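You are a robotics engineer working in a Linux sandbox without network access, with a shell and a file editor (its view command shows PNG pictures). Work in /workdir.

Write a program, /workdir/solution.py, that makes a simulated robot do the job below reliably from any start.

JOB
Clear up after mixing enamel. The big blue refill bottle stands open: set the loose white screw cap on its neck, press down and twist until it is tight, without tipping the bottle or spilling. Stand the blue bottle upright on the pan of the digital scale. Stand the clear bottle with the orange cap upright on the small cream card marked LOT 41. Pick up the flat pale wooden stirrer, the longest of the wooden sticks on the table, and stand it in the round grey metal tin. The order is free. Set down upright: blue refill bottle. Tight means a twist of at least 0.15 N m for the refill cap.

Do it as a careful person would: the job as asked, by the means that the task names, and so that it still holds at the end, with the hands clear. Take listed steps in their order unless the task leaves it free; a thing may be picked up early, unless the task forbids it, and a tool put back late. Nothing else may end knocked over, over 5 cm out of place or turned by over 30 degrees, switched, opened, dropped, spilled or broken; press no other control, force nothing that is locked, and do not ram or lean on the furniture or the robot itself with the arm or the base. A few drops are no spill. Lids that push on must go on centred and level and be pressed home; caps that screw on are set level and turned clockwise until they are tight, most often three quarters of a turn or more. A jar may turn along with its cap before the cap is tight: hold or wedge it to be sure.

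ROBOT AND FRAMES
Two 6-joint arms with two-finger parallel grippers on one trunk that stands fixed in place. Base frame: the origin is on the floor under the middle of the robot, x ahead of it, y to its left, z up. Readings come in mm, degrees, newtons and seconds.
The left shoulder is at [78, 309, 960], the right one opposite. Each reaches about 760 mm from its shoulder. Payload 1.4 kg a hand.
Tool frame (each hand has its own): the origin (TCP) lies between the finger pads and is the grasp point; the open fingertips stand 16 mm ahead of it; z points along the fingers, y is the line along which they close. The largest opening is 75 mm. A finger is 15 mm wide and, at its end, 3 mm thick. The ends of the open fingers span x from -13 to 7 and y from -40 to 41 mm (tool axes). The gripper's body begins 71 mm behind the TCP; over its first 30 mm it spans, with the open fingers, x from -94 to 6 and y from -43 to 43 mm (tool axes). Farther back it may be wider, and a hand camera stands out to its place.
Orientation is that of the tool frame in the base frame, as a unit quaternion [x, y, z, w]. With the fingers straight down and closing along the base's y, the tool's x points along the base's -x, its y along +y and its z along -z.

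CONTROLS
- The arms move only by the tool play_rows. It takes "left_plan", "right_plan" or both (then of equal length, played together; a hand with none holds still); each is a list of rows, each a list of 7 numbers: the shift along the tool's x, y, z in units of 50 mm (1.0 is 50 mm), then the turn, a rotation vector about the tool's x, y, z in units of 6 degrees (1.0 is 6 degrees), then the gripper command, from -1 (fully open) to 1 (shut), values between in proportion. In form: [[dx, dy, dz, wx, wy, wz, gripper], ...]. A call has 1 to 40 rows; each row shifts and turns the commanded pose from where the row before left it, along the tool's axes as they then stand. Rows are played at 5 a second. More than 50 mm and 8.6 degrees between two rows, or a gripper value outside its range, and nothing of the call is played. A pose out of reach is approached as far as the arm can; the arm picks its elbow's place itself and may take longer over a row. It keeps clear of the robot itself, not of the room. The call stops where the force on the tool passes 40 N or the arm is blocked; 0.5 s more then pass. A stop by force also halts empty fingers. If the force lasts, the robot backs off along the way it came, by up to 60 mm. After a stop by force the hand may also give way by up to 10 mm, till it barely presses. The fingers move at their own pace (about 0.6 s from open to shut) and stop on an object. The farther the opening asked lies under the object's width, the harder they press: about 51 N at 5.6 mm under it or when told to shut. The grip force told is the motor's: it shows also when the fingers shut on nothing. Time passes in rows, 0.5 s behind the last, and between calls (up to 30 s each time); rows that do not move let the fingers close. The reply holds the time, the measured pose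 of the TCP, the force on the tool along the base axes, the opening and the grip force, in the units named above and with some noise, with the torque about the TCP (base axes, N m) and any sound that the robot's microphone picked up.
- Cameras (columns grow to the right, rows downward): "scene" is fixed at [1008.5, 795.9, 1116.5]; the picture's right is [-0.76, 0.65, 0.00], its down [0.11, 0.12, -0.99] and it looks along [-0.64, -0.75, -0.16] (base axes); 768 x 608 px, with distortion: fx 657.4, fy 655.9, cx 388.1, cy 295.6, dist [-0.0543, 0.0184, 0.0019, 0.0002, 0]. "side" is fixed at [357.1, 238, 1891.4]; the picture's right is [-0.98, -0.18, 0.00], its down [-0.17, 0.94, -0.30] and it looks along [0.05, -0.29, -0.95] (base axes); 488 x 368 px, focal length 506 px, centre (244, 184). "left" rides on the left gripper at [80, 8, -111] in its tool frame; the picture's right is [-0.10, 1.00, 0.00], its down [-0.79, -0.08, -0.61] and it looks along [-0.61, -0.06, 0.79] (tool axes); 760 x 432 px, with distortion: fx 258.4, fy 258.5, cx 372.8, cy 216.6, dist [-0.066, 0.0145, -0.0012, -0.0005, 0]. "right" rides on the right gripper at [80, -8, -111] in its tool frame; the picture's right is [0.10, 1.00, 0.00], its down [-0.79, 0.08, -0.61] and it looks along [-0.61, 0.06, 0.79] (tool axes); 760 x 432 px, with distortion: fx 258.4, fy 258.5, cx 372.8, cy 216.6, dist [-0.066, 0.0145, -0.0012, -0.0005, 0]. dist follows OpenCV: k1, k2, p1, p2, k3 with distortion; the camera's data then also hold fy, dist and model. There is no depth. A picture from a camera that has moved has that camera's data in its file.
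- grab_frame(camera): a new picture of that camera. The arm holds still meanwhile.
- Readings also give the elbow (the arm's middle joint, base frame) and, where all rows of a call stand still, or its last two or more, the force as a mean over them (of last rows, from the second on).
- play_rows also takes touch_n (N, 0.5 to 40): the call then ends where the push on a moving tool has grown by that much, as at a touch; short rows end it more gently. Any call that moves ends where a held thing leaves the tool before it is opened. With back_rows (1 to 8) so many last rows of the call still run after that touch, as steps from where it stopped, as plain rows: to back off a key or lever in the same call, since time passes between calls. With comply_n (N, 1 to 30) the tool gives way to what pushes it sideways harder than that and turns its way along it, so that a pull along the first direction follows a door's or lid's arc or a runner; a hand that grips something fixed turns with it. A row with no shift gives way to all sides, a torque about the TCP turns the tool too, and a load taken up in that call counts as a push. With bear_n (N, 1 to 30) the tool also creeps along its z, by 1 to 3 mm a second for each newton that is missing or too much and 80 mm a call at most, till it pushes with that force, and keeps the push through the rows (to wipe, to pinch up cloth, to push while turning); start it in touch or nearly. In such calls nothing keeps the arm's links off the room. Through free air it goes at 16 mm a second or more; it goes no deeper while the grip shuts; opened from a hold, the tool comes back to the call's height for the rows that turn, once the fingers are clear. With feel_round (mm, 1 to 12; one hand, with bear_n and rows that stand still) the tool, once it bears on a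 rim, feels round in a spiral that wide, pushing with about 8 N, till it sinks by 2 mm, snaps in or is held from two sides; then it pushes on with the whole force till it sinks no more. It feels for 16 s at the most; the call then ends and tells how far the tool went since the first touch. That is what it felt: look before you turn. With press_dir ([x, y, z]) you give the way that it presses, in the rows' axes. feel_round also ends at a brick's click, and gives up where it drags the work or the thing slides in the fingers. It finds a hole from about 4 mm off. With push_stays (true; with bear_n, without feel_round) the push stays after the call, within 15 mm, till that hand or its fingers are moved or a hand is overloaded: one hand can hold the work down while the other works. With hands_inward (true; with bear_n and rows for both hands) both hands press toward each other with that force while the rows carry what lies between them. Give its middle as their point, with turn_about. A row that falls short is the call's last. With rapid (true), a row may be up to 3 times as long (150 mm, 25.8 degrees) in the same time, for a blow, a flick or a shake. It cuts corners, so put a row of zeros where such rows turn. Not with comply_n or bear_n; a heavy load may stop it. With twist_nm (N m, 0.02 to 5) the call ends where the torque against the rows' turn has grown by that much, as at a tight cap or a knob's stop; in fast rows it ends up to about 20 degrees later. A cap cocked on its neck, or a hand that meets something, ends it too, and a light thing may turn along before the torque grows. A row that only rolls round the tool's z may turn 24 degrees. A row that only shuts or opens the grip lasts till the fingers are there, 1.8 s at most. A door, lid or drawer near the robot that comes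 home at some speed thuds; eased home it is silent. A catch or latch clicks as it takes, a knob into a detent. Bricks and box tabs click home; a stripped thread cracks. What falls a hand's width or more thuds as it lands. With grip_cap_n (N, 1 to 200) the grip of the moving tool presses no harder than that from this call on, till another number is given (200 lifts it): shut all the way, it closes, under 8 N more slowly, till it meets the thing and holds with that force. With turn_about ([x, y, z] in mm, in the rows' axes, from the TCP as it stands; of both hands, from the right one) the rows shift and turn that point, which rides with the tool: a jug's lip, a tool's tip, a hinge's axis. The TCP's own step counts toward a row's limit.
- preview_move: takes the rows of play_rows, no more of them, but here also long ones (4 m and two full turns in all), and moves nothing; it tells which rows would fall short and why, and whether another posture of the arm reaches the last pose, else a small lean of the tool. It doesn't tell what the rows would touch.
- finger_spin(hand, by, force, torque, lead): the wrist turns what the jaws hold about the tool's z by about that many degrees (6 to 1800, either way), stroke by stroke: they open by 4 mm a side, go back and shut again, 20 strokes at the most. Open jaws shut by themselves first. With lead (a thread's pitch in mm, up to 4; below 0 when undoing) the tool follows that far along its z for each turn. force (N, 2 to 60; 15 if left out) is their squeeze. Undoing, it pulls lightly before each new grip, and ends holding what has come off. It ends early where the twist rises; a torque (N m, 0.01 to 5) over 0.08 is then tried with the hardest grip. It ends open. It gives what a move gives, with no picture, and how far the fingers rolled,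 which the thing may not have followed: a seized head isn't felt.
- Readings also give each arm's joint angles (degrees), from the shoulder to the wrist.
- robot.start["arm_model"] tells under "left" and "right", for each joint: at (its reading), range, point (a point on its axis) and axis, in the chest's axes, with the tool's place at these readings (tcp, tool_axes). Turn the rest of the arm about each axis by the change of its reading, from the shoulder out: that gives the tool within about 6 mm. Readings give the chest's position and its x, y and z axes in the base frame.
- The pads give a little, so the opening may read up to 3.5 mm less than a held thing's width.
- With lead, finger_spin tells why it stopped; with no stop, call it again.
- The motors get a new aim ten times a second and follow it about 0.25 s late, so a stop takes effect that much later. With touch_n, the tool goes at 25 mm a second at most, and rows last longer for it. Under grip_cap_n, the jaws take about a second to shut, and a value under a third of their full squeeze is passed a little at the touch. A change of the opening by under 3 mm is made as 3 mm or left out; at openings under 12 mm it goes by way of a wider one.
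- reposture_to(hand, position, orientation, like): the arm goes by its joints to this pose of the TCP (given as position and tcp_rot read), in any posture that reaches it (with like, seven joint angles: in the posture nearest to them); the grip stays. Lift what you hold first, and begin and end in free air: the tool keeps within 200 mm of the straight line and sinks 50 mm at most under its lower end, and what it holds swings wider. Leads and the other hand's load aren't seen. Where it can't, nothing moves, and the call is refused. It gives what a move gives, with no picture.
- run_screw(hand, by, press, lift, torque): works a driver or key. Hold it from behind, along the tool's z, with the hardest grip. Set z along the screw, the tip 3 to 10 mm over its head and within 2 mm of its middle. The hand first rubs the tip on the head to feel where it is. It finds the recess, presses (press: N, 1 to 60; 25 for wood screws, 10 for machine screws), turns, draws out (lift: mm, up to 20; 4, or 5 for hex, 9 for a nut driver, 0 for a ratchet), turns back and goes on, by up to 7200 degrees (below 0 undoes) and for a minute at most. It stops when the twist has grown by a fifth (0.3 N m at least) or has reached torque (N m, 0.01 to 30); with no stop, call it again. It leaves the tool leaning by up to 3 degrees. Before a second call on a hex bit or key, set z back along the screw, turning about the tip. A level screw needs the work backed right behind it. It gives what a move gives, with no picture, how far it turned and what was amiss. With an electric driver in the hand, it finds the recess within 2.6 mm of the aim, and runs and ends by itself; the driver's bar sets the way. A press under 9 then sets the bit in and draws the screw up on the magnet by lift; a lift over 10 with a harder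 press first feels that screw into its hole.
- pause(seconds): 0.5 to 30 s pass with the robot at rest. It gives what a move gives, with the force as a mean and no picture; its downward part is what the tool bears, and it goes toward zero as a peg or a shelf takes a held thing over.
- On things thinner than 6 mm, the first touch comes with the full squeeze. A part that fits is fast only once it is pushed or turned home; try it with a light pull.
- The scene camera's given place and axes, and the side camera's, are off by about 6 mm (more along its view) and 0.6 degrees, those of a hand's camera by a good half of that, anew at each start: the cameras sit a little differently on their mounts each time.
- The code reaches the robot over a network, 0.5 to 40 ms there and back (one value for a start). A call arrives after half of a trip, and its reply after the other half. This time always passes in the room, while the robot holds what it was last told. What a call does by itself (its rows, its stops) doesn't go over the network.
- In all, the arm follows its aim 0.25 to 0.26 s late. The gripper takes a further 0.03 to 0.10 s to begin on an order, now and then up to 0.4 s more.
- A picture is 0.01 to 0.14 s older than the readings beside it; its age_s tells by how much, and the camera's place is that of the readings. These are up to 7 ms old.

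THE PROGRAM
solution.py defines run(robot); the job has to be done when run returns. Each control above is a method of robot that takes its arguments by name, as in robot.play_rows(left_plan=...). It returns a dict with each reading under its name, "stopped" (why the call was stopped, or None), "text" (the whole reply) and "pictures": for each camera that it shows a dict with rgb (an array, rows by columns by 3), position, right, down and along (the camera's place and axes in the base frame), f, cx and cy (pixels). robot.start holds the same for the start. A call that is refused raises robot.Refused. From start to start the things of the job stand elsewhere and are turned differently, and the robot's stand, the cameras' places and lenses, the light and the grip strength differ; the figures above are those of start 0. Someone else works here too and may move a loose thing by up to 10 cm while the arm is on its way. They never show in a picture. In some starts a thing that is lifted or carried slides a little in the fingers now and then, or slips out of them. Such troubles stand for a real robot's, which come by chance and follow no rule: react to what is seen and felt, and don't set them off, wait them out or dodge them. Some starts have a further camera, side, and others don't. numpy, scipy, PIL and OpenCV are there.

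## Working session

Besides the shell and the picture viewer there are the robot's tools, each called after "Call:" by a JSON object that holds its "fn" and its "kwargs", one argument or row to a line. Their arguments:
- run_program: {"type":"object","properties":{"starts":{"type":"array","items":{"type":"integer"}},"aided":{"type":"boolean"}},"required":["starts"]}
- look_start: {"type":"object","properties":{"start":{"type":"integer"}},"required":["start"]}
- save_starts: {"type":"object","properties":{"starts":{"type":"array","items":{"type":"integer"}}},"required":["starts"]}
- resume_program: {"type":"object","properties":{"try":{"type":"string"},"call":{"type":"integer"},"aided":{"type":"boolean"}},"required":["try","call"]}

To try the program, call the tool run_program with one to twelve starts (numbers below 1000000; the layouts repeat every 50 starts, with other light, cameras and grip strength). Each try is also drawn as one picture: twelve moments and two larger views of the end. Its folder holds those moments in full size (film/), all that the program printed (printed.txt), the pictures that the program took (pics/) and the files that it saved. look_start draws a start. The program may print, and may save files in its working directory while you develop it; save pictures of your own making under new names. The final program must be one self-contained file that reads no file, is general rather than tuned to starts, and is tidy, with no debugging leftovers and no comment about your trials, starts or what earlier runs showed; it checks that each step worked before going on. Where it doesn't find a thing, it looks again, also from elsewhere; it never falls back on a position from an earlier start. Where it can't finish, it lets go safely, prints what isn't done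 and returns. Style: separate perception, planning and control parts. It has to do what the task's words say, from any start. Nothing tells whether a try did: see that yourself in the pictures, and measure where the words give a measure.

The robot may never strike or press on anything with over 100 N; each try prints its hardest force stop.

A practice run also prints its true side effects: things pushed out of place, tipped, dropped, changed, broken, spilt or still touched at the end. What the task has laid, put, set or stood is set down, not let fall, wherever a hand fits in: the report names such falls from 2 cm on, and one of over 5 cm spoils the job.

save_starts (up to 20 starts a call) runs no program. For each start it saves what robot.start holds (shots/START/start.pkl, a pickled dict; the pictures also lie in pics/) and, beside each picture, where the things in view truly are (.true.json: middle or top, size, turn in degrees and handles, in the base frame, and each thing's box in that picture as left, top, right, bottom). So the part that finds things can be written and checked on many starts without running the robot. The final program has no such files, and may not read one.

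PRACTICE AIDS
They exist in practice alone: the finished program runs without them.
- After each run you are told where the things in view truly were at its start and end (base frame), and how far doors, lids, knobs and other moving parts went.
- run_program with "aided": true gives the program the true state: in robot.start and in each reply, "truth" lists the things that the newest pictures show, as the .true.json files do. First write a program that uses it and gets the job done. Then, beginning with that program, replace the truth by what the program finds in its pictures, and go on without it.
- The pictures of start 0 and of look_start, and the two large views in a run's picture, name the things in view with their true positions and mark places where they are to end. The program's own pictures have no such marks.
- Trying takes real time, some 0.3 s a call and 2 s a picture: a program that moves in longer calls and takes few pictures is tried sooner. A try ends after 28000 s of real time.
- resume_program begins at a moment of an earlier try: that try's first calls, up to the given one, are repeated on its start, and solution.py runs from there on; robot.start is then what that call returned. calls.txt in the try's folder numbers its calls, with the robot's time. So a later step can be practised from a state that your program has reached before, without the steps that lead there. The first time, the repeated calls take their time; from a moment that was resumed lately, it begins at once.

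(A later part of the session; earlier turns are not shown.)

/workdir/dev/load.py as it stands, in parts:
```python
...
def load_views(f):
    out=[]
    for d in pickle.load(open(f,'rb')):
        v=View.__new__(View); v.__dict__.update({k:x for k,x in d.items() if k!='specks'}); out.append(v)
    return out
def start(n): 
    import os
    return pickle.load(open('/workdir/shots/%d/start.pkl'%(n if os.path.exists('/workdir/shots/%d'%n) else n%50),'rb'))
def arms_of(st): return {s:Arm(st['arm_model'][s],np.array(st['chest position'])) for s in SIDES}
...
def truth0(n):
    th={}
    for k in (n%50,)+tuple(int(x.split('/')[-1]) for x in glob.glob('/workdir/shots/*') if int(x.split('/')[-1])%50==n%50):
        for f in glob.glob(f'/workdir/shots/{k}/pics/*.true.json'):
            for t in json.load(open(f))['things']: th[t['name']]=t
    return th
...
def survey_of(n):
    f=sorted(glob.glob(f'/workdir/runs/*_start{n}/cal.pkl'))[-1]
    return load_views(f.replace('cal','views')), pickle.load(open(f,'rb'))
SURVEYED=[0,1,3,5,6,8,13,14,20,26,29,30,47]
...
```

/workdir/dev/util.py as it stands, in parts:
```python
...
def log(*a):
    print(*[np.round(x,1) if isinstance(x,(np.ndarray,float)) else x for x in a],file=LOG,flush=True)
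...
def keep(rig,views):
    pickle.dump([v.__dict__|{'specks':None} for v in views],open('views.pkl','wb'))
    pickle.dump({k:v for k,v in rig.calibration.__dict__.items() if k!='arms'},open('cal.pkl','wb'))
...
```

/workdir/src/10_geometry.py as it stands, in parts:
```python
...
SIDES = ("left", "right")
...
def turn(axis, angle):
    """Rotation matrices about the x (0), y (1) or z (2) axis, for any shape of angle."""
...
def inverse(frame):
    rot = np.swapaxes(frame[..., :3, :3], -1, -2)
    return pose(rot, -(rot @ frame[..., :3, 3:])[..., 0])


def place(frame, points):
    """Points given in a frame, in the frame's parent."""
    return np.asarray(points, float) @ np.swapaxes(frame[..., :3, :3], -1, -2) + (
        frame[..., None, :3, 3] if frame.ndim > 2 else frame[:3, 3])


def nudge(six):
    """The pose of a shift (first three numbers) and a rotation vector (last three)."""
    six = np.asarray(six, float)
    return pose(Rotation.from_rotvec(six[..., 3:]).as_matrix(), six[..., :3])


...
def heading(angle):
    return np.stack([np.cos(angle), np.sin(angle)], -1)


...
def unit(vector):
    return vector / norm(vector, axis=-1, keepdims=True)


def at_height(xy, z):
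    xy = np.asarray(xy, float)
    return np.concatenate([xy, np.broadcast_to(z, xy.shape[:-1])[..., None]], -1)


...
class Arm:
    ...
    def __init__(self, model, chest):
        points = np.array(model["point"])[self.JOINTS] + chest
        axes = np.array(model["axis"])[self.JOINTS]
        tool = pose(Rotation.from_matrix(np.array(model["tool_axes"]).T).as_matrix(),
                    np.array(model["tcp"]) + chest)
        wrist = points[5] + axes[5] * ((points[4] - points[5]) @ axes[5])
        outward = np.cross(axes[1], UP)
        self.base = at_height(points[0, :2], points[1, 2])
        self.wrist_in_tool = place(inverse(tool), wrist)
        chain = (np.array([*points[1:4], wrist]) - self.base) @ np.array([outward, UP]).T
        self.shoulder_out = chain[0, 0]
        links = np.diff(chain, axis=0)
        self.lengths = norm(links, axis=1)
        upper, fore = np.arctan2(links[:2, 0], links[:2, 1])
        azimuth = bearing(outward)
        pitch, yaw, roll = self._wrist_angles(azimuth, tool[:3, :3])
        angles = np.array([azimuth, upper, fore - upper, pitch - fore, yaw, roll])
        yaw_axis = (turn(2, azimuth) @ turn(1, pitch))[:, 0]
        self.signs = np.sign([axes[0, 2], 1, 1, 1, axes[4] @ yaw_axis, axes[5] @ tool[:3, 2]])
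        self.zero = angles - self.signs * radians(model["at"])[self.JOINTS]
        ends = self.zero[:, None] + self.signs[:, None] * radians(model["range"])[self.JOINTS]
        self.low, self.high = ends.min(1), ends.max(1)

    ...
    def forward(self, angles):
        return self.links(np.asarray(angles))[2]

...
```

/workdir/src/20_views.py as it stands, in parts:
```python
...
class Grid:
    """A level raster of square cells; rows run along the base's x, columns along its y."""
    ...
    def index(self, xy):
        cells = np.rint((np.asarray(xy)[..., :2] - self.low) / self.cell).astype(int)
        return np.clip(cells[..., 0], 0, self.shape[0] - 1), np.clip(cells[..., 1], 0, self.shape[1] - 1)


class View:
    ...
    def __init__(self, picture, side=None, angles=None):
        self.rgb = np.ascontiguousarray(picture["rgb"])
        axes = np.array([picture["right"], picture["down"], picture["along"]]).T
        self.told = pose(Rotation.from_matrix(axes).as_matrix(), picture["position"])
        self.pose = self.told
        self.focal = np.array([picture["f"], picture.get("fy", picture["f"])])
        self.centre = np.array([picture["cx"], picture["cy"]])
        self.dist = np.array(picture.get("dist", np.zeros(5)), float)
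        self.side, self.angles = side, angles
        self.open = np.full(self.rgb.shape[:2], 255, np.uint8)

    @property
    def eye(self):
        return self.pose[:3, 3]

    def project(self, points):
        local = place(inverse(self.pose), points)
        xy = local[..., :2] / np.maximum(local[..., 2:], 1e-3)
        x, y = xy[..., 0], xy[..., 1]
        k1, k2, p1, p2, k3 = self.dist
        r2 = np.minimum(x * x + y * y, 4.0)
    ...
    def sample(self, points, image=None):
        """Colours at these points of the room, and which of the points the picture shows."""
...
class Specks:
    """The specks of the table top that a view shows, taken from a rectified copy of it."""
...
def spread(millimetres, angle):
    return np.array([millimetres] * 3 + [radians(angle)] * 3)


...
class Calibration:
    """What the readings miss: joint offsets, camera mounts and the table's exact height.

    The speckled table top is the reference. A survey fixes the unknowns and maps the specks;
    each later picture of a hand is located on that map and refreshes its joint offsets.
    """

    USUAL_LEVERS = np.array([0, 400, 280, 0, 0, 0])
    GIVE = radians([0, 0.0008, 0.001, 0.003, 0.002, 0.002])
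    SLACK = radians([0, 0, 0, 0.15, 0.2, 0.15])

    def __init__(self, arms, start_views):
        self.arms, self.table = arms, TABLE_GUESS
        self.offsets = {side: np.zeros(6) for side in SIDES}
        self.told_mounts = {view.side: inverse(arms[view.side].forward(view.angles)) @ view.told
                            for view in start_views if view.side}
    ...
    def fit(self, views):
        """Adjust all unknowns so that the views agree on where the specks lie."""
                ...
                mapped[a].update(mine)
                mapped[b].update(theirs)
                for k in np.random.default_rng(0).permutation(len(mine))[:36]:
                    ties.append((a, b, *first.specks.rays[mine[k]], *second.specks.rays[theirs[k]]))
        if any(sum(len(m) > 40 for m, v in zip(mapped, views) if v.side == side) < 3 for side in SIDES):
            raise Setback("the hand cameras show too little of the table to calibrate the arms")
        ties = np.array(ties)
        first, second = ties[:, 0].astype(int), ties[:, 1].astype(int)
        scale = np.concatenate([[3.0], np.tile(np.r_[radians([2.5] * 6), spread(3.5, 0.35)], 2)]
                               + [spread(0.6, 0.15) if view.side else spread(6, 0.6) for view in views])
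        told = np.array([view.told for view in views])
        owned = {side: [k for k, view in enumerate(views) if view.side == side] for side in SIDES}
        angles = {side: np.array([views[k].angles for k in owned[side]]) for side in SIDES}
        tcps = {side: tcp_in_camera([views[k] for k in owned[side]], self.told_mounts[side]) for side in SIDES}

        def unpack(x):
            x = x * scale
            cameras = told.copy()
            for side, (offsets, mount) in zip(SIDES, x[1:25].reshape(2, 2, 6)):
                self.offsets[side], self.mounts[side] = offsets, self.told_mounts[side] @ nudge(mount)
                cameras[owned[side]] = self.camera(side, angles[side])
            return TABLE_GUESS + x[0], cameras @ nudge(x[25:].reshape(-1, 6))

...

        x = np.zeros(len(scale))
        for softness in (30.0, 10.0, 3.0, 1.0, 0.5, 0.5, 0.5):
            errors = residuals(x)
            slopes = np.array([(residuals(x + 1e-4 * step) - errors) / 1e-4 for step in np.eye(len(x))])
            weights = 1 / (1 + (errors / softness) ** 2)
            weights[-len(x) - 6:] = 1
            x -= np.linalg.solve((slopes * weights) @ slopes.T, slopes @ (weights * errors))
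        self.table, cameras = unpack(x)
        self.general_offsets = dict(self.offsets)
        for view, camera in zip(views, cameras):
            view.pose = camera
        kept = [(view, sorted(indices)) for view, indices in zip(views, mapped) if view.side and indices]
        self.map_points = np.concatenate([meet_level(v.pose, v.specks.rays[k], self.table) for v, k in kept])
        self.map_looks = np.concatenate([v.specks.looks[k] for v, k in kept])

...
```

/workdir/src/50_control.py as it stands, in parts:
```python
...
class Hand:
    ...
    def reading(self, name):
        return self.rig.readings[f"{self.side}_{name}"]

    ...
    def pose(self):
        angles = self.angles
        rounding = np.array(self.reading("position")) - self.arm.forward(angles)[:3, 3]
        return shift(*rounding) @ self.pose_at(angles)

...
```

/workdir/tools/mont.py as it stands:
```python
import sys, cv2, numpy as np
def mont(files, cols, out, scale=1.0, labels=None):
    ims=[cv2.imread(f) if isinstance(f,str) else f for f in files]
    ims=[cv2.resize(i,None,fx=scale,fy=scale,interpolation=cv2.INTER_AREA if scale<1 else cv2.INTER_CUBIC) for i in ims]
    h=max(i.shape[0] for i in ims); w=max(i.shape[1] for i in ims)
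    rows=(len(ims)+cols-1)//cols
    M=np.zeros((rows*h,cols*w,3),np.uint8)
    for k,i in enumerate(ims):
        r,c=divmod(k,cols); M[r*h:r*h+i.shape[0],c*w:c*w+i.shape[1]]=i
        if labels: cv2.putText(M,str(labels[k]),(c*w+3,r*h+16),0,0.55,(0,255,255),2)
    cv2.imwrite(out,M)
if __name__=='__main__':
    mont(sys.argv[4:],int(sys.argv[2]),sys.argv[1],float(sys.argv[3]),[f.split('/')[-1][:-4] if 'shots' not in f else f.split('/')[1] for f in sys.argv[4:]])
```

View /workdir/view/a.png

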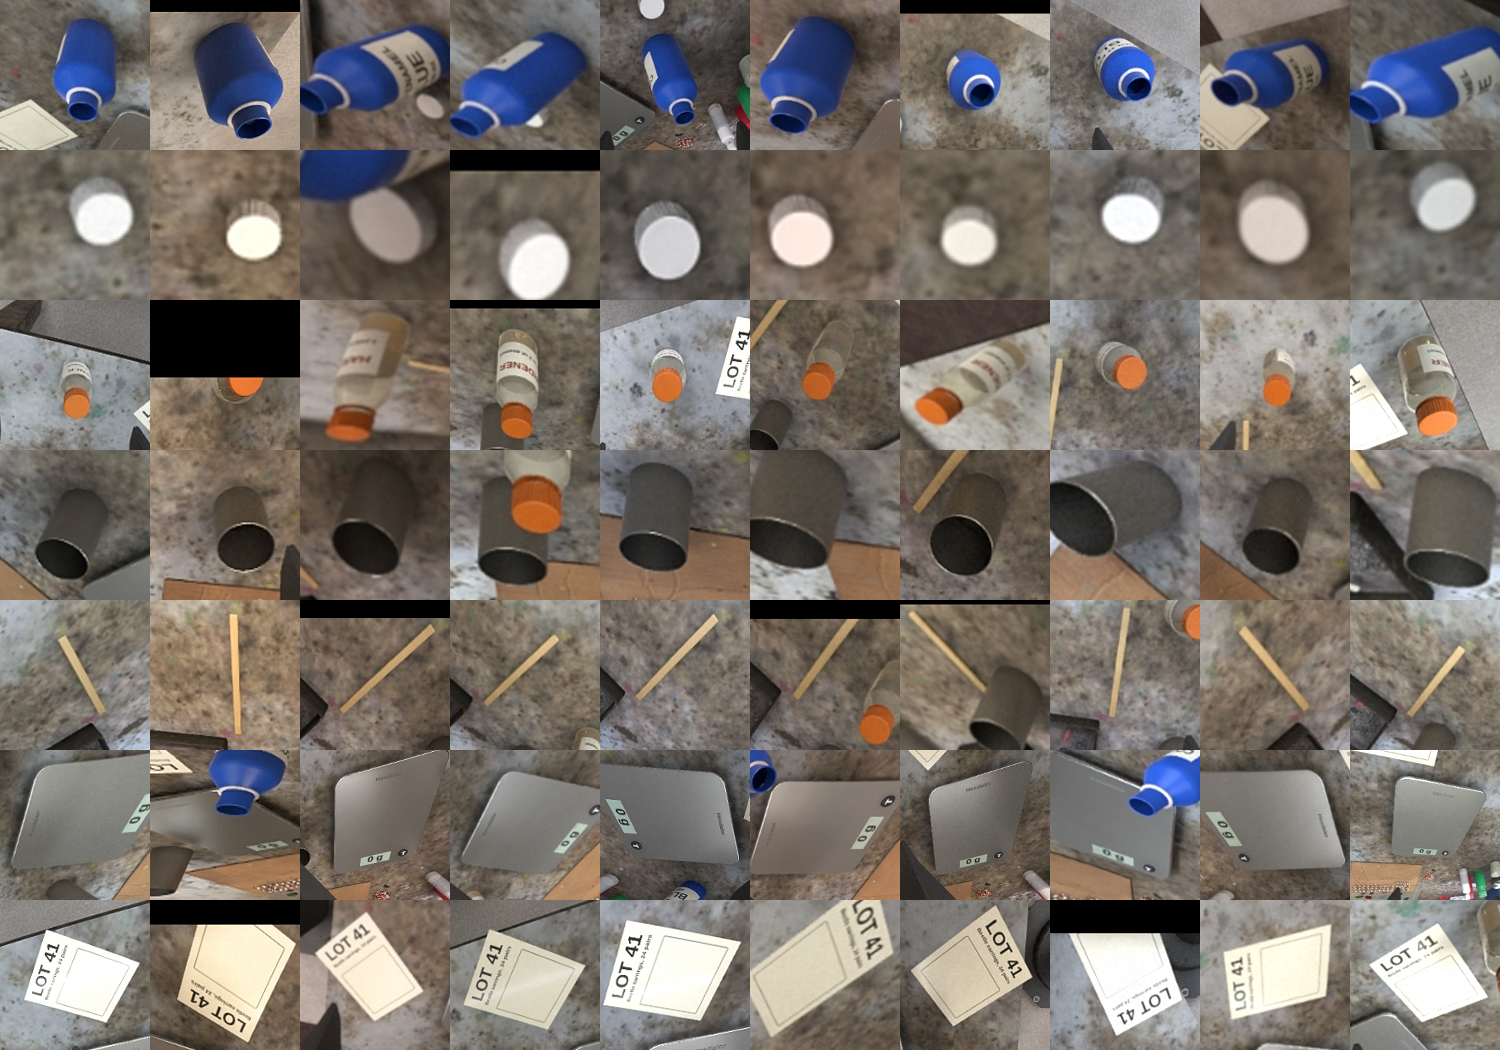

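```bash
cd /workdir; cat > src/30_things.py <<'E'
# ======================================================================================
# Perception: the things, found by their colour and then fitted by their outline
# ======================================================================================

def rings(*profile):
    """Corner points of a round convex part, from pairs of radius and height."""
    rim = heading(np.linspace(0, 2 * np.pi, 48, endpoint=False))
    return np.vstack([at_height(radius * rim, z) for radius, z in profile])


def slab(length, width, corner, *heights):
    """Corner points of a box with rounded upright edges."""
    rim = heading((np.arange(32) + 0.5) * np.pi / 16)
    xy = np.sign(rim) * (np.array([length, width]) / 2 - corner) + corner * rim
    return np.vstack([at_height(xy, z) for z in heights])


def ramp(value, low, high):
    return np.clip((value - low) / (high - low), 0, 1)


def blueness(red, green, blue):
    return ramp((blue - np.maximum(red, green)) / (blue + 15), 0.15, 0.35)


def orangeness(red, green, blue):
    hue = (green - blue) / np.maximum(red - blue, 1)
    return ramp((red - blue) / (red + 15), 0.45, 0.6) * ramp(hue, 0.08, 0.18) * ramp(hue, 0.68, 0.55)


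def whiteness(red, green, blue):
    return np.log(np.minimum(np.minimum(red, green), blue) + 10)


def creaminess(red, green, blue):
    return np.log(red + green + 20)


def woodiness(red, green, blue):
    return 2 * np.log(red + green + 20) - 1.4 * np.log(blue + 10)


def darkness(red, green, blue):
    return -np.log(np.maximum(np.maximum(red, green), blue) + 10)


def smoothness(red, green, blue):
    grey = np.log(red + green + blue + 30)
    specks = cv2.GaussianBlur(grey, (0, 0), 1.0) - cv2.GaussianBlur(grey, (0, 0), 2.2)
    return ramp(cv2.blur(np.abs(specks), (5, 5)), 0.016, 0.004)


class Shape:
    """A kind of thing; its frame has its origin in the middle of its foot.

    `parts` are convex, the lowest first. `slices` are level cuts through it that show its
    `tint` by at least `contrast` more than what lies around them.
    """

    def __init__(self, name, parts, tint, slices, contrast, yaws=1):
        self.name, self.parts, self.tint, self.slices = name, parts, tint, slices
        self.contrast, self.yaws = contrast, yaws
        self.points = np.vstack(parts)
        self.height = self.points[:, 2].max()
        self.radius = norm(self.points[:, :2], axis=1).max()

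    def outline(self, view, frame):
        """Own points on the visible outline, their pixels and the outward normals there."""
        found, covers = [], []
        for part in self.parts[::-1]:
            pixels = view.project(place(frame, part))
            order = cv2.convexHull(pixels, returnPoints=False)[:, 0]
            order = np.append(order, order[0])
            along = np.concatenate([[0], np.cumsum(norm(np.diff(part[order], axis=0), axis=1))])
            marks = np.arange(0, along[-1], max(along[-1] / 90, 2.0))
            points, ahead = (np.transpose([np.interp(marks + lead, along, c) for c in part[order].T])
                             for lead in (0.0, 0.2))
            here = view.project(place(frame, points))
            tangents = unit(view.project(place(frame, ahead)) - here + 1e-9)
            free = [all(cv2.pointPolygonTest(cover, tuple(map(float, p)), True) < -1 for cover in covers) for p in here]
            found.append(np.hstack([points, here, tangents[:, ::-1] * [1, -1]])[free])
            covers.append(pixels[order])
        return np.split(np.vstack(found), [3, 5], axis=1)


BOTTLE_PARTS = [rings((28, 1), (28, 96), (15, 117)), rings((15.5, 117), (15.5, 119)), rings((13, 119), (13, 133))]
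BOTTLE_SLICES = [rings((27, 3)), rings((27, 92))]
OPEN_BOTTLE = Shape("blue bottle", BOTTLE_PARTS + [rings((13, 133))], blueness, BOTTLE_SLICES, 0.15)
CAP = Shape("white cap", [rings((15, 0), (15, 16)), rings((15, 16))], whiteness, [rings((15, 16))], 0.2)
HARDENER = Shape("clear bottle", [rings((19, 1), (19, 78), (11, 94)), rings((13.5, 96), (13.5, 111))],
                 orangeness, [rings((13.5, 110)), rings((13.5, 98))], 0.2)
TIN = Shape("tin", [rings((26, 0), (26, 70)), rings((26, 70))], darkness, [rings((25, 70))], 0.15)
CARD = Shape("card", [slab(130, 90, 0.1, 0.5)], creaminess, [slab(130, 90, 0.1, 0.5)], 0.1, yaws=24)
SCALE = Shape("scale", [slab(220, 170, 20, 18)], smoothness, [slab(212, 162, 20, 18)], 0.15, yaws=24)
STIRRER = Shape("stirrer", [slab(140, 9, 0.1, 0, 4)], woodiness, [slab(140, 9, 0.1, 3)], 0.15, yaws=60)


def level_picture(views, tint, grid, z):
    """The views' mean tint on the level z, and where any of them shows it."""
    total, weight = np.zeros(grid.shape, np.float32), np.zeros(grid.shape, np.float32)
    coarse = Grid(grid.low + 1.5 * grid.cell, grid.xy(grid.shape) + 2 * grid.cell, 4 * grid.cell)
    points = at_height(coarse.points(), z)
    for view in views:
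        offsets = points - view.eye
        steep = -offsets[..., 2] / norm(offsets, axis=-1)
        worth = ramp(steep, 0.3, 0.55) * (place(inverse(view.pose), points)[..., 2] > 30) / norm(offsets, axis=-1)
        fine = cv2.resize(np.dstack([view.project(points), worth]).astype(np.float32), None, fx=4, fy=4)
        fine = fine[:grid.shape[0], :grid.shape[1]]
        pixels = np.ascontiguousarray(fine[..., :2])
        worth = fine[..., 2] * cv2.remap(view.open, pixels, None, cv2.INTER_NEAREST)
        total += worth * cv2.remap(view.tinted(tint), pixels, None, cv2.INTER_LINEAR)
        weight += worth
    return total / np.maximum(weight, 1e-6), (weight > 1e-3).astype(np.float32)


def candidates(shape, views, level, low, high, count):
    """The poses in a window at which the shape's slices stand out most, each with its contrast."""
    margin = shape.radius + 15
    grid = Grid(np.asarray(low) - margin, np.asarray(high) + margin, 4.0 if shape.radius > 100 else 2.0)
    half = int(margin / grid.cell)
    band = cv2.getStructuringElement(cv2.MORPH_ELLIPSE, (9, 9))
    yaws = np.arange(shape.yaws) * np.pi / shape.yaws
    scores = np.zeros((shape.yaws,) + grid.shape, np.float32)
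    for cut in shape.slices:
        tint, shown = level_picture(views, shape.tint, grid, level + cut[0, 2])
        for k, yaw in enumerate(yaws):
            inner = np.zeros((2 * half + 1,) * 2, np.float32)
            corners = ((cut @ turn(2, yaw).T)[:, 1::-1] / grid.cell + half) * 16
            cv2.fillConvexPoly(inner, cv2.convexHull(np.rint(corners).astype(np.int32)), 1.0, shift=4)
            outer = cv2.dilate(inner, band) - inner
            inner = cv2.erode(inner, np.ones((3, 3))) if inner.sum() > 500 else inner
            means = []
            for kernel in (inner / inner.sum(), outer / outer.sum()):
                share = cv2.filter2D(shown, -1, kernel)
                means.append(np.where(share > 0.45, cv2.filter2D(tint * shown, -1, kernel) / (share + 1e-6), np.nan))
            scores[k] += np.nan_to_num(means[0] - means[1]) / len(shape.slices)
    best, found = scores.max(0), []
    best[:half], best[-half:], best[:, :half], best[:, -half:] = 0, 0, 0, 0
    while len(found) < count and best.max() > shape.contrast:
        row, column = np.unravel_index(best.argmax(), best.shape)
        frame = pose(turn(2, yaws[scores[:, row, column].argmax()]), at_height(grid.xy([row, column]), level))
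        found.append((frame, float(best[row, column])))
        cv2.circle(best, (int(column), int(row)), int(30 / grid.cell), 0, -1)
    return found


def edge_profiles(shape, view, frame, spans):
    """Edge strength across the outline, and how each outline point moves with the thing."""
    points, pixels, normals = shape.outline(view, frame)
    moved = view.project(place(frame @ nudge(0.01 * np.diag(spans)), points))
    slopes = ((moved - pixels) * normals).sum(-1).T / 0.01
    across = pixels[:, None] + normals[:, None] * (np.arange(-EDGE_REACH - 1, EDGE_REACH + 2)[:, None] / 2)
    across = across.astype(np.float32)
    colours = cv2.remap(view.tinted(), across, None, cv2.INTER_LINEAR, borderMode=cv2.BORDER_REPLICATE)
    shown = cv2.remap(view.open, across, None, cv2.INTER_NEAREST) > 0
    steps = norm(colours[:, 2:] - colours[:, :-2], axis=-1)
    strength = np.where(shown[:, 1:-1], steps / (steps + 0.12), 0.25)
    usable = shown[:, EDGE_REACH - 3:EDGE_REACH + 6].all(1)
    return strength[usable].astype(np.float32), slopes[usable], len(points)


EDGE_REACH = 80


def fit_outline(shape, views, frame, spans):
    """Shift and turn a thing within `spans` till its outline lies on the pictures' edges.

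    Returns its pose, how clearly the edges stand out there and how many outlines' worth was seen.
    """
    trials = np.random.default_rng(0).uniform(-1, 1, (900, 6)) * (np.asarray(spans) > 0)
    trials[0] = 0
    spacing = 2 / len(trials) ** (1 / np.count_nonzero(spans))
    for part in (1.0, 0.5, 0.25, 0.1, 0.04):
        seen = [edge_profiles(shape, view, frame, part * spans) for view in views]
        strength, slopes = (np.vstack([one[k] for one in seen]) for k in (0, 1))
        if len(strength) < 12:
            return frame, 0.0, 0.0
        blur = max(0.5, 0.5 * spacing * float(np.median(norm(slopes, axis=1))))
        smooth = cv2.GaussianBlur(strength, (2 * int(3 * blur) + 1, 1), blur)
        places = np.clip(EDGE_REACH + 2 * trials @ slopes.T, 0, 2 * EDGE_REACH).astype(np.float32)
        rows = np.broadcast_to(np.arange(len(slopes), dtype=np.float32), places.shape)
        scores = cv2.remap(smooth, places, np.ascontiguousarray(rows), cv2.INTER_LINEAR).mean(1)
        frame = frame @ nudge(trials[scores.argmax()] * part * spans)
    beside = strength[:, np.r_[EDGE_REACH - 14:EDGE_REACH - 5, EDGE_REACH + 6:EDGE_REACH + 15]].mean()
    return frame, float(scores.max() - beside), sum(len(one[0]) / one[2] for one in seen)


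def best_views(shape, views, frame, count=5):
    """The views that show most of a thing, nearest first."""
    points = place(frame, shape.points[::4])
    worth = [view.sample(points)[1].mean() ** 2 * (view.focal[0] / norm(view.eye - points.mean(0))) for view in views]
    return [views[k] for k in np.argsort(worth)[::-1][:count] if worth[k] > 0.35 * max(worth) > 0]
E
python3 - <<'E'
import re
s=open('/workdir/src/20_views.py').read()
s=s.replace('''        self.open = np.full(self.rgb.shape[:2], 255, np.uint8)

''','''        self.open = np.full(self.rgb.shape[:2], 255, np.uint8)
        self.tints = {}

    def tinted(self, tint=None):
        """The picture as a function of its three colours; without one, their smoothed logarithms."""
        if tint not in self.tints:
            colours = cv2.GaussianBlur(self.rgb.astype(np.float32), (0, 0), 0.7)
            self.tints[tint] = tint(*cv2.split(colours)).astype(np.float32) if tint else np.log(colours + 40)
        return self.tints[tint]

''')
open('/workdir/src/20_views.py','w').write(s)
s=open('/workdir/dev/load.py').read()
s=s.replace("out.append(v)","v.tints={}; out.append(v)")
s+='''
def truth_xy(n):
    T=truth0(n); o={}
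    pan=np.array(T['digital scale pan']['top'][:2]); a=radians(T['digital scale pan']['yaw']-90); R=turn(2,a)[:2,:2]
    o['blue bottle']=T['blue refill bottle']['centre'][:2]; o['white cap']=T['refill cap']['centre'][:2] if 'refill cap' in T else pan+R@[-22,210]
    o['clear bottle']=T['hardener bottle']['centre'][:2]; o['tin']=T['stick tin']['centre'][:2]; o['card']=T['lot card']['centre'][:2]
    o['scale']=pan+R@[18,0]; o['stirrer']=T['wooden stirrer']['centre'][:2]
    return {k:np.array(v,float) for k,v in o.items()}
def overlay(shape,v,frame,size=300,R=None,pad=1.25):
    P,px,nn=shape.outline(v,frame); c=(px.max(0)+px.min(0))/2; r=R or (px.max(0)-px.min(0)).max()/2*pad; k=size/2/r
    im=cv2.warpAffine(v.rgb,np.array([[k,0,size/2-k*c[0]],[0,k,size/2-k*c[1]]]),(size,size),flags=cv2.INTER_CUBIC)
    for p in (px-c)*k+size/2:
        x,y=np.rint(p).astype(int)
        if 0<=x<size-1 and 0<=y<size-1: im[y:y+2,x:x+2]=(255,0,0) if shape is not HARDENER else (0,255,0)
    return im
'''
open('/workdir/dev/load.py','w').write(s)
s=open('/workdir/dev/util.py').read()
s=s.replace("{'specks':None}","{'specks':None,'tints':{}}")
open('/workdir/dev/util.py','w').write(s)
E
cat > dev/det0.py <<'E'
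exec(open('/workdir/dev/load.py').read())
res={}
for n in map(int,sys.argv[1:]) if sys.argv[1:] else SURVEYED:
    V,cal=survey_of(n); T=truth_xy(n); Z=cal['table']
    for sh in (OPEN_BOTTLE,CAP,HARDENER,TIN,CARD,SCALE,STIRRER):
        t=time.time(); C=candidates(sh,V,Z,[80,-750],[850,600],4); t1=time.time(); out=[]
        for f,c in C:
            sp=spread(8,0)*[1,1,0,0,0,0]; sp[5]=radians(5)*(sh.yaws>1)
            f2,e,w=fit_outline(sh,best_views(sh,V,f),f,sp); d=f2[:2,3]-T[sh.name]
            out.append(('*' if norm(d)<30 else '')+f'c{c:.2f} e{e:.2f} w{w:.1f}'+(f' d{d} m{norm(f2[:2,3]-f[:2,3]):.0f}' if norm(d)<30 else ''))
            if norm(d)<30: res[n,sh.name]=f2
        print(n,sh.name[:7].ljust(7),f'{t1-t:.1f}+{time.time()-t1:.1f}s',' | '.join(out))
pickle.dump(res,open('/tmp/res.pkl','wb'))
E
python3 dev/det0.py 13 0 1
```

```text
13 blue bo 0.5+0.4s *c0.48 e0.26 w4.9 d[-10.   -7.5] m1 | *c0.16 e0.03 w5.0 d[ -2.5 -28.4] m9
13 white c 0.2+0.2s *c0.75 e0.51 w5.0 d[ -7.6 -10.6] m1 | c0.69 e0.04 w2.0 | c0.58 e0.08 w5.0 | c0.58 e0.04 w2.8
13 clear b 0.4+0.2s *c0.66 e0.28 w5.0 d[-17.3 -10.8] m2 | c0.52 e0.07 w2.0 | c0.48 e0.14 w2.0 | c0.48 e0.06 w3.0
13 tin     0.2+0.2s *c0.81 e0.40 w5.0 d[-15.7 -14.2] m1 | c0.70 e0.04 w2.9 | c0.62 e0.08 w2.0 | c0.58 e0.06 w3.0
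13 card    1.8+0.1s c0.60 e0.11 w5.0 | c0.59 e0.17 w2.5 | c0.49 e0.15 w3.0 | c0.48 e0.15 w2.0
13 scale   0.7+0.2s *c0.73 e0.40 w4.1 d[-12.  -11.2] m2 | c0.64 e0.21 w4.4 | c0.57 e0.16 w4.3 | c0.55 e0.16 w4.0
13 stirrer 3.5+0.1s c1.23 e0.10 w3.0 | c1.14 e0.12 w3.0 | c1.05 e0.08 w3.0 | c1.02 e0.04 w5.0
0 blue bo 0.4+0.1s *c0.48 e0.32 w4.7 d[8.7 9.2] m2
0 white c 0.3+0.2s c0.77 e0.08 w3.5 | c0.71 e0.04 w3.8 | c0.70 e0.04 w4.0 | c0.68 e0.08 w4.0
0 clear b 0.4+0.3s *c0.68 e0.29 w4.7 d[13.9  4.4] m1 | c0.50 e0.02 w3.7 | c0.48 e0.04 w4.3 | c0.46 e0.05 w4.0
0 tin     0.2+0.4s *c0.92 e0.40 w5.0 d[15.2  8.7] m3 | c0.54 e0.03 w2.8 | c0.54 e0.02 w2.9 | c0.49 e0.06 w2.6
0 card    1.8+0.1s c0.59 e0.11 w3.6 | c0.58 e0.16 w2.0 | *c0.54 e0.49 w5.0 d[11.7  6.3] m2 | c0.50 e0.10 w2.8
0 scale   0.7+0.2s *c0.76 e0.34 w4.6 d[11.7 10.4] m2 | *c0.67 e0.19 w4.5 d[-13.8   9.9] m6 | c0.58 e0.15 w4.2 | *c0.53 e0.17 w4.6 d[-13.4 -15. ] m9
0 stirrer 3.7+0.1s c1.34 e0.04 w3.0 | c1.33 e0.14 w4.0 | c1.31 e0.08 w3.0 | c1.18 e0.01 w4.0
1 blue bo 0.4+0.2s *c0.45 e0.28 w4.7 d[-3.8 13.1] m1
1 white c 0.2+0.2s *c0.77 e0.49 w5.0 d[ 0.5 16.5] m1 | c0.49 e0.02 w2.7 | c0.42 e0.06 w1.0 | c0.40 e0.06 w4.9
1 clear b 0.4+0.1s *c0.67 e0.25 w1.0 d[8.7 7.8] m2 | c0.22 e0.06 w2.6
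1 tin     0.2+0.3s *c1.01 e0.41 w4.4 d[11.5 10.5] m1 | c0.57 e0.04 w2.7 | c0.51 e0.10 w1.0 | c0.45 e0.08 w1.0
1 card    2.0+0.2s *c0.70 e0.51 w4.5 d[1.  9.5] m1 | c0.50 e0.08 w4.3 | c0.45 e0.17 w2.0 | c0.39 e0.23 w4.6
1 scale   0.8+0.2s *c0.72 e0.43 w4.1 d[ 6.5 13.8] m1 | c0.65 e0.23 w4.4 | c0.58 e0.20 w4.4 | c0.57 e0.19 w2.6
1 stirrer 3.6+0.2s *c0.40 e0.29 w4.0 d[12.2  5.8] m1 | c0.33 e0.19 w3.0 | c0.33 e0.05 w5.0 | c0.32 e0.22 w4.0
```

```bash
cd /workdir; python3 - <<'E'
s=open('/workdir/src/20_views.py').read()
s=s.replace("np.r_[radians([2.5] * 6), spread(3.5, 0.35)]","np.r_[self.OFFSET_SPREAD, spread(3.5, 0.35)]")
s=s.replace("    USUAL_LEVERS =","    OFFSET_SPREAD = radians([0.3, 0.3, 0.3, 2.5, 2.5, 2.5])\n    USUAL_LEVERS =")
open('/workdir/src/20_views.py','w').write(s)
E
cat > dev/gauge.py <<'E'
exec(open('/workdir/dev/load.py').read())
import functools
_sw=Specks.shared_with
def cached(self,other):
    d=self.__dict__.setdefault('_c',{})
    if id(other) not in d: d[id(other)]=_sw(self,other)
    return d[id(other)]
Specks.shared_with=cached
def calib(n,V,cal):
    st=start(n); c=Calibration(arms_of(st),[]); c.told_mounts=cal['told_mounts']; c.mounts=dict(c.told_mounts); return c
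def errors(n,V,Z,init):
    T=truth_xy(n); A=[];B=[]
    for sh in (OPEN_BOTTLE,CAP,HARDENER,TIN,SCALE):
        best=None
        for f,c in candidates(sh,V,Z,T[sh.name]-30,T[sh.name]+30,2):
            sp=spread(8,0)*[1,1,0,0,0,0]; sp[5]=radians(5)*(sh.yaws>1)
            r=fit_outline(sh,best_views(sh,V,f),f,sp)
            if best is None or r[1]>best[1]: best=r
        if best and best[1]>.18: A.append(T[sh.name]); B.append(best[0][:2,3])
    A,B=np.array(A)@[1,1j],np.array(B)@[1,1j]; a=A-A.mean(); b=B-B.mean(); k=(b*a.conj()).sum()/(abs(a)**2).sum()
    return f'shift {(B-A).mean().real:5.1f} {(B-A).mean().imag:5.1f} scale {100*(abs(k)-1):5.2f}% rot {degrees(np.angle(k)):5.2f} res {abs(b-k*a).max():.1f} Z {Z:.1f}'
for n in map(int,sys.argv[1:]):
    V,cal=survey_of(n)
    for sp in ([2.5]*6,[.3,.3,.3,2.5,2.5,2.5],[.1,.1,.1,2.5,2.5,2.5]):
        c=calib(n,V,cal); c.OFFSET_SPREAD=radians(sp); c.fit(V)
        print(n,sp[0],errors(n,V,c.table,None),degrees(c.offsets['left']),degrees(c.offsets['right']),flush=True)
E
(python3 dev/gauge.py 0 1 5 8 > /tmp/g1 & python3 dev/gauge.py 13 30 47 6 > /tmp/g2; wait); cat /tmp/g1 /tmp/g2
```

```text
0 2.5 shift  12.1   8.7 scale  0.90% rot  0.78 res 1.0 Z 753.7 [-0.2  1.2 -1.2 -0.2 -3.2  3. ] [ 0.7  0.9 -1.  -2.4  0.  -3.5]
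0 0.3 shift  11.1   8.7 scale  0.91% rot  0.82 res 0.8 Z 751.8 [-0.2  0.9 -0.2 -1.  -3.2  3. ] [ 0.7  0.6 -0.  -3.1 -0.  -3.5]
0 0.1 shift  10.3   8.0 scale  0.89% rot  0.79 res 1.1 Z 754.0 [-0.2  0.4  0.  -1.  -3.1  3. ] [ 0.5  0.2  0.  -2.9 -0.3 -3.5]
1 2.5 shift   4.3  12.4 scale -0.19% rot  1.69 res 1.2 Z 760.7 [2.  0.4 0.5 3.2 0.7 3.3] [ 1.3 -0.3  0.4 -1.  -0.8  3.7]
1 0.3 shift   3.6  11.7 scale -0.28% rot  1.59 res 1.2 Z 762.5 [1.7 0.5 0.1 3.5 0.6 3.2] [ 1.1 -0.4  0.1 -0.6 -0.9  3.6]
1 0.1 shift   1.6   9.7 scale -0.59% rot  1.34 res 0.9 Z 764.0 [0.8 0.4 0.  3.4 0.3 3. ] [ 0.6 -0.4 -0.  -0.2 -1.1  3.5]
5 2.5 shift  -8.3   1.7 scale  0.15% rot  0.09 res 0.6 Z 759.1 [-0.2  0.4 -0.2  2.3 -0.6  3. ] [ 0.8 -0.1  0.3  1.9  3.   5.4]
5 0.3 shift  -8.3   1.9 scale  0.14% rot  0.11 res 0.7 Z 759.2 [-0.2  0.3 -0.1  2.3 -0.5  3. ] [ 0.8 -0.   0.1  2.   2.9  5.4]
5 0.1 shift  -7.8   1.4 scale  0.18% rot  0.10 res 0.6 Z 759.1 [-0.1  0.2  0.   2.2 -0.5  3. ] [ 0.5 -0.   0.   2.1  2.7  5.4]
8 2.5 shift   0.3 -10.3 scale  0.80% rot -0.96 res 1.0 Z 756.4 [-1.2  0.2  0.1 -1.1 -0.4 -0.7] [-0.6  0.5 -0.1  1.7  2.3 -2.5]
8 0.3 shift   0.0  -9.9 scale  0.80% rot -1.00 res 0.9 Z 756.8 [-1.1  0.1  0.1 -1.  -0.3 -0.7] [-0.5  0.5 -0.1  1.7  2.3 -2.5]
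8 0.1 shift  -0.3  -8.0 scale  0.72% rot -0.84 res 0.8 Z 757.8 [-0.6  0.   0.1 -0.8 -0.  -0.7] [-0.2  0.3 -0.   1.7  2.4 -2.4]
13 2.5 shift -12.6 -10.7 scale  0.15% rot -1.20 res 0.8 Z 760.2 [-1.6 -0.1  0.2  1.2 -1.  -0.9] [-1.5  0.1  0.8  3.8 -0.6 -2.9]
13 0.3 shift -12.3  -9.4 scale  0.16% rot -1.04 res 0.4 Z 761.8 [-1.4 -0.2  0.   1.5 -0.9 -0.9] [-1.3  0.3  0.2  4.2 -0.5 -2.9]
13 0.1 shift -12.3  -6.1 scale  0.13% rot -0.87 res 0.6 Z 762.3 [-0.8 -0.2 -0.   1.7 -0.6 -0.8] [-0.7  0.3  0.   4.2 -0.3 -2.8]
30 2.5 shift   9.1 -12.8 scale  0.22% rot -1.51 res 0.5 Z 759.2 [-1.3  0.3 -0.7 -2.8 -0.3 -2.5] [-2.3  0.7 -0.7  1.2 -1.1 -2.1]
30 0.3 shift   8.4 -11.5 scale  0.14% rot -1.36 res 0.9 Z 758.3 [-1.2  0.  -0.  -3.2 -0.2 -2.5] [-2.   0.6 -0.2  0.8 -1.  -2.1]
30 0.1 shift   6.4  -8.2 scale -0.22% rot -1.17 res 0.4 Z 760.1 [-0.6 -0.2  0.  -2.8  0.  -2.4] [-1.   0.3 -0.   0.6 -0.6 -1.9]
47 2.5 shift  -0.3  13.4 scale  0.69% rot  1.28 res 1.2 Z 757.8 [ 1.3  0.9 -1.2  3.1 -0.4  4.1] [ 1.5  0.  -0.1 -1.2  1.3  1.1]
47 0.3 shift  -1.0  12.7 scale  0.65% rot  1.28 res 1.2 Z 756.7 [ 1.2  0.6 -0.4  2.5 -0.4  4. ] [ 1.4 -0.   0.2 -1.4  1.2  1.1]
47 0.1 shift  -1.3   9.3 scale  0.63% rot  1.09 res 1.4 Z 757.7 [ 0.6  0.3 -0.1  2.2 -0.6  3.9] [ 0.7 -0.1  0.1 -0.9  0.8  1. ]
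6 2.5 shift  13.6  -7.6 scale  0.16% rot -0.73 res 0.6 Z 759.2 [-0.6  0.4 -1.  -2.7  0.6  2.8] [-1.2  0.  -0.2 -1.6 -0.7 -1.3]
6 0.3 shift  13.1  -6.3 scale  0.13% rot -0.64 res 0.8 Z 758.0 [-0.5  0.1 -0.2 -3.3  0.6  2.8] [-1.   0.1  0.  -1.8 -0.6 -1.3]
6 0.1 shift  12.0  -4.2 scale -0.02% rot -0.46 res 0.9 Z 758.7 [-0.2 -0.1 -0.  -3.2  0.7  2.8] [-0.5  0.1 -0.  -1.9 -0.4 -1.2]
```

```bash
cd /workdir; python3 - <<'E'
s=open('/workdir/src/20_views.py').read()
s=s.replace('''        scale = np.concatenate([[3.0], np.tile(np.r_[self.OFFSET_SPREAD, spread(3.5, 0.35)], 2)]
''','''        scale = np.concatenate([[3.0], np.tile(np.r_[self.OFFSET_SPREAD, spread(3.5, 0.35), self.BASE_SPREAD], 2)]
''')
s=s.replace('''            for side, (offsets, mount) in zip(SIDES, x[1:25].reshape(2, 2, 6)):
                self.offsets[side], self.mounts[side] = offsets, self.told_mounts[side] @ nudge(mount)
''','''            for side, own in zip(SIDES, x[1:31].reshape(2, 15)):
                self.offsets[side], self.mounts[side] = own[:6], self.told_mounts[side] @ nudge(own[6:12])
                self.arms[side].base = self.arms[side].told_base + own[12:]
''')
s=s.replace("nudge(x[25:].reshape(-1, 6))","nudge(x[31:].reshape(-1, 6))")
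s=s.replace("    USUAL_LEVERS =","    BASE_SPREAD = np.array([8.0, 8.0, 4.0])\n    USUAL_LEVERS =")
s=s.replace("        self.table, cameras = unpack(x)\n","        self.cost = (np.log1p((errors[:-len(x) - 6] / 0.5) ** 2).sum() / 4, (x[31:] ** 2).sum(), (x[:31] ** 2).sum()); self.x = x\n        self.table, cameras = unpack(x)\n")
open('/workdir/src/20_views.py','w').write(s)
s=open('/workdir/src/10_geometry.py').read()
s=s.replace("        self.base = at_height(points[0, :2], points[1, 2])\n","        self.base = self.told_base = at_height(points[0, :2], points[1, 2])\n")
open('/workdir/src/10_geometry.py','w').write(s)
s=open('/workdir/src/50_control.py').read()
s=s.replace('''np.array(self.reading("position")) - self.arm.forward(angles)[:3, 3]
''','''self.reading("position") + self.arm.base - self.arm.told_base - self.arm.forward(angles)[:3, 3]
''')
open('/workdir/src/50_control.py','w').write(s)
s=open('/workdir/dev/gauge.py').read()
s=s[:s.index("for n in map")]+'''for n in map(int,sys.argv[1:]):
    V,cal=survey_of(n)
    for sp,b in (([2.5]*6,[.01]*3),([1,1,1,2.5,2.5,2.5],[8,8,4]),([.2,.2,.2,2.5,2.5,2.5],[8,8,4])):
        c=calib(n,V,cal); c.OFFSET_SPREAD=radians(sp); c.BASE_SPREAD=np.array(b); c.fit(V)
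        print(n,sp[0],np.array(c.cost),errors(n,V,c.table,None),*[str(degrees(c.offsets[s][:4]))+str(c.arms[s].base-c.arms[s].told_base) for s in SIDES],flush=True)
'''
open('/workdir/dev/gauge.py','w').write(s)
E
export OMP_NUM_THREADS=1; (python3 dev/gauge.py 0 1 5 8 > /tmp/g1 & python3 dev/gauge.py 13 30 47 6 > /tmp/g2; wait); cat /tmp/g1 /tmp/g2 | tr -s ' '
```

```text
0 2.5 [384.8 168.8 21.4] shift 12.1 8.7 scale 0.90% rot 0.78 res 1.0 Z 753.7 [-0.2 1.2 -1.2 -0.2][ 0. -0. 0.] [ 0.7 0.9 -1. -2.4][-0. 0. 0.]
0 1 [380. 114.8 18.8] shift 1.5 4.7 scale -0.26% rot 0.19 res 1.0 Z 759.6 [-0.7 0.1 0.1 -0.5][-0.6 -3.5 0.6] [-0. -0. -0.3 -2.3][-8. 5.8 -1.1]
0 0.2 [381.3 116.8 22.5] shift 3.1 5.0 scale -0.30% rot 0.41 res 0.6 Z 759.5 [-0.4 0.1 0. -0.4][-0.5 -5.7 -0.1] [ 0.2 -0. -0. -2.5][-5.3 4. -0.1]
1 2.5 [497.5 138.2 13.4] shift 4.3 12.4 scale -0.19% rot 1.69 res 1.2 Z 760.7 [2. 0.4 0.5 3.2][ 0. 0. -0.] [ 1.3 -0.3 0.4 -1. ][-0. -0. -0.]
1 1 [503.7 88.8 15.8] shift -3.1 2.2 scale -0.34% rot 0.24 res 1.9 Z 759.6 [0.4 0.3 0.4 3.5][ 9.4 -1.5 -2. ] [-0.1 0. -0. -1. ][-7.8 -3.1 0.1]
1 0.2 [502.3 86.9 19.9] shift -3.8 0.8 scale -0.21% rot 0.16 res 1.9 Z 760.6 [0.2 0.1 0.1 3.9][10.7 -2.6 -3.8] [-0.2 -0. -0. -0.9][-8. -4. 0.4]
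5 2.5 [360. 82.4 18.4] shift -8.4 1.7 scale 0.15% rot 0.09 res 0.6 Z 759.1 [-0.2 0.4 -0.2 2.3][ 0. -0. 0.] [ 0.8 -0.1 0.3 1.9][-0. 0. -0.]
5 1 [359.8 77.4 20.2] shift -5.7 -0.4 scale -0.12% rot -0.12 res 0.5 Z 759.6 [-0.4 0.2 0.3 2.1][ 4.9 -1.7 0.1] [ 0.6 -0.2 -0.2 2.5][ 2.6 -0.2 -3.2]
5 0.2 [361.5 79.1 29.1] shift -5.6 -0.4 scale -0.09% rot -0.17 res 0.5 Z 759.4 [-0.4 0.2 0.1 2.3][ 5.2 -1.3 -0.9] [ 0.5 -0.1 -0. 2.3][ 1.8 0.5 -2. ]
8 2.5 [327.2 119.2 15. ] shift 0.3 -10.3 scale 0.80% rot -0.96 res 1.0 Z 756.4 [-1.2 0.2 0.1 -1.1][-0. -0. 0.] [-0.6 0.5 -0.1 1.7][0. 0. 0.]
8 1 [323.8 93.1 15.2] shift -1.4 0.3 scale 0.16% rot 0.00 res 0.7 Z 759.0 [-0.1 -0. 0.2 -1. ][-4.3 0.4 -0.2] [0.4 0. 0.3 1.8][ 7.3 4.2 -0.8]
8 0.2 [324.4 93.6 17.6] shift -0.8 0.1 scale 0.28% rot -0.10 res 0.7 Z 759.3 [-0.2 0. 0. -0.8][-3.6 0.9 -0.5] [0.3 0. 0. 2.1][ 7. 4.9 -1.4]
13 2.5 [371.4 96.3 8. ] shift -12.6 -10.7 scale 0.15% rot -1.20 res 0.8 Z 760.2 [-1.6 -0.1 0.2 1.2][-0. 0. 0.] [-1.5 0.1 0.8 3.8][ 0. -0. -0.]
13 1 [367.7 77. 11.1] shift -6.2 -4.0 scale 0.35% rot -0.18 res 0.6 Z 758.9 [-0.6 0.2 0.1 1.1][-1.4 -0.8 0.4] [-0.5 0.1 0.2 4.3][10.4 -2.2 -3.2]
13 0.2 [367.9 77.6 14.7] shift -3.7 -3.5 scale 0.15% rot 0.21 res 0.5 Z 759.6 [-0.2 0.1 0. 1.2][-0.8 -4. -0. ] [-0. 0.1 0. 4.6][15.2 -4.7 -4. ]
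30 2.5 [462.6 362.5 10.5] shift 9.1 -12.8 scale 0.22% rot -1.51 res 0.5 Z 759.2 [-1.3 0.3 -0.7 -2.8][-0. -0. 0.] [-2.3 0.7 -0.7 1.2][0. 0. 0.]
30 1 [453.7 312. 14.3] shift 2.6 1.5 scale 0.03% rot -0.09 res 0.7 Z 759.7 [ 0.1 0.5 -0.5 -3.2][-12.6 2.5 2.2] [-0.8 0.3 -0.2 1.1][ 4.5 4.1 -0.6]
30 0.2 [455.7 315.6 22.1] shift 2.6 0.8 scale -0.24% rot 0.10 res 0.7 Z 760.7 [ 0.3 0.2 -0. -3.4][-12.1 -0.3 2.3] [-0.5 0.1 -0. 1.1][ 7.5 2.1 -1.1]
47 2.5 [390.6 155.8 12.7] shift -0.3 13.4 scale 0.69% rot 1.28 res 1.2 Z 757.8 [ 1.3 0.9 -1.2 3.1][ 0. -0. 0.] [ 1.5 0. -0.1 -1.2][-0. 0. 0.]
47 1 [386. 124.9 13. ] shift 0.9 1.5 scale 0.25% rot 0.17 res 1.1 Z 759.9 [ 0.2 0.2 -0.3 2.9][ 9.9 -3.1 -0.1] [ 0.3 -0.1 -0.1 -1.1][-4.3 0.6 0.3]
47 0.2 [386.4 125.4 13.6] shift 1.5 1.1 scale 0.24% rot -0.01 res 1.1 Z 759.9 [ 0. 0.1 -0. 2.7][11.6 -2. 0.2] [ 0.1 -0.1 -0. -1.2][-4.7 2. 0.5]
6 2.5 [421. 135.2 14.4] shift 13.6 -7.6 scale 0.16% rot -0.73 res 0.6 Z 759.2 [-0.6 0.4 -1. -2.7][-0. -0. 0.] [-1.2 0. -0.2 -1.6][ 0. 0. -0.]
6 1 [417.7 123.7 16. ] shift 8.9 -1.8 scale 0.03% rot -0.02 res 0.9 Z 759.7 [ 0.1 0.3 -0.6 -3.1][-6.8 -1.6 1.2] [-0.5 -0.2 -0. -1.5][ 1.5 0.2 -1.3]
6 0.2 [419.4 124.9 20.3] shift 8.8 -1.6 scale 0.03% rot 0.09 res 0.4 Z 759.5 [ 0.2 0.1 -0. -3.5][-6.8 -2.9 2. ] [-0.3 -0.2 -0. -1.5][ 2.5 -1.3 -1.2]
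```

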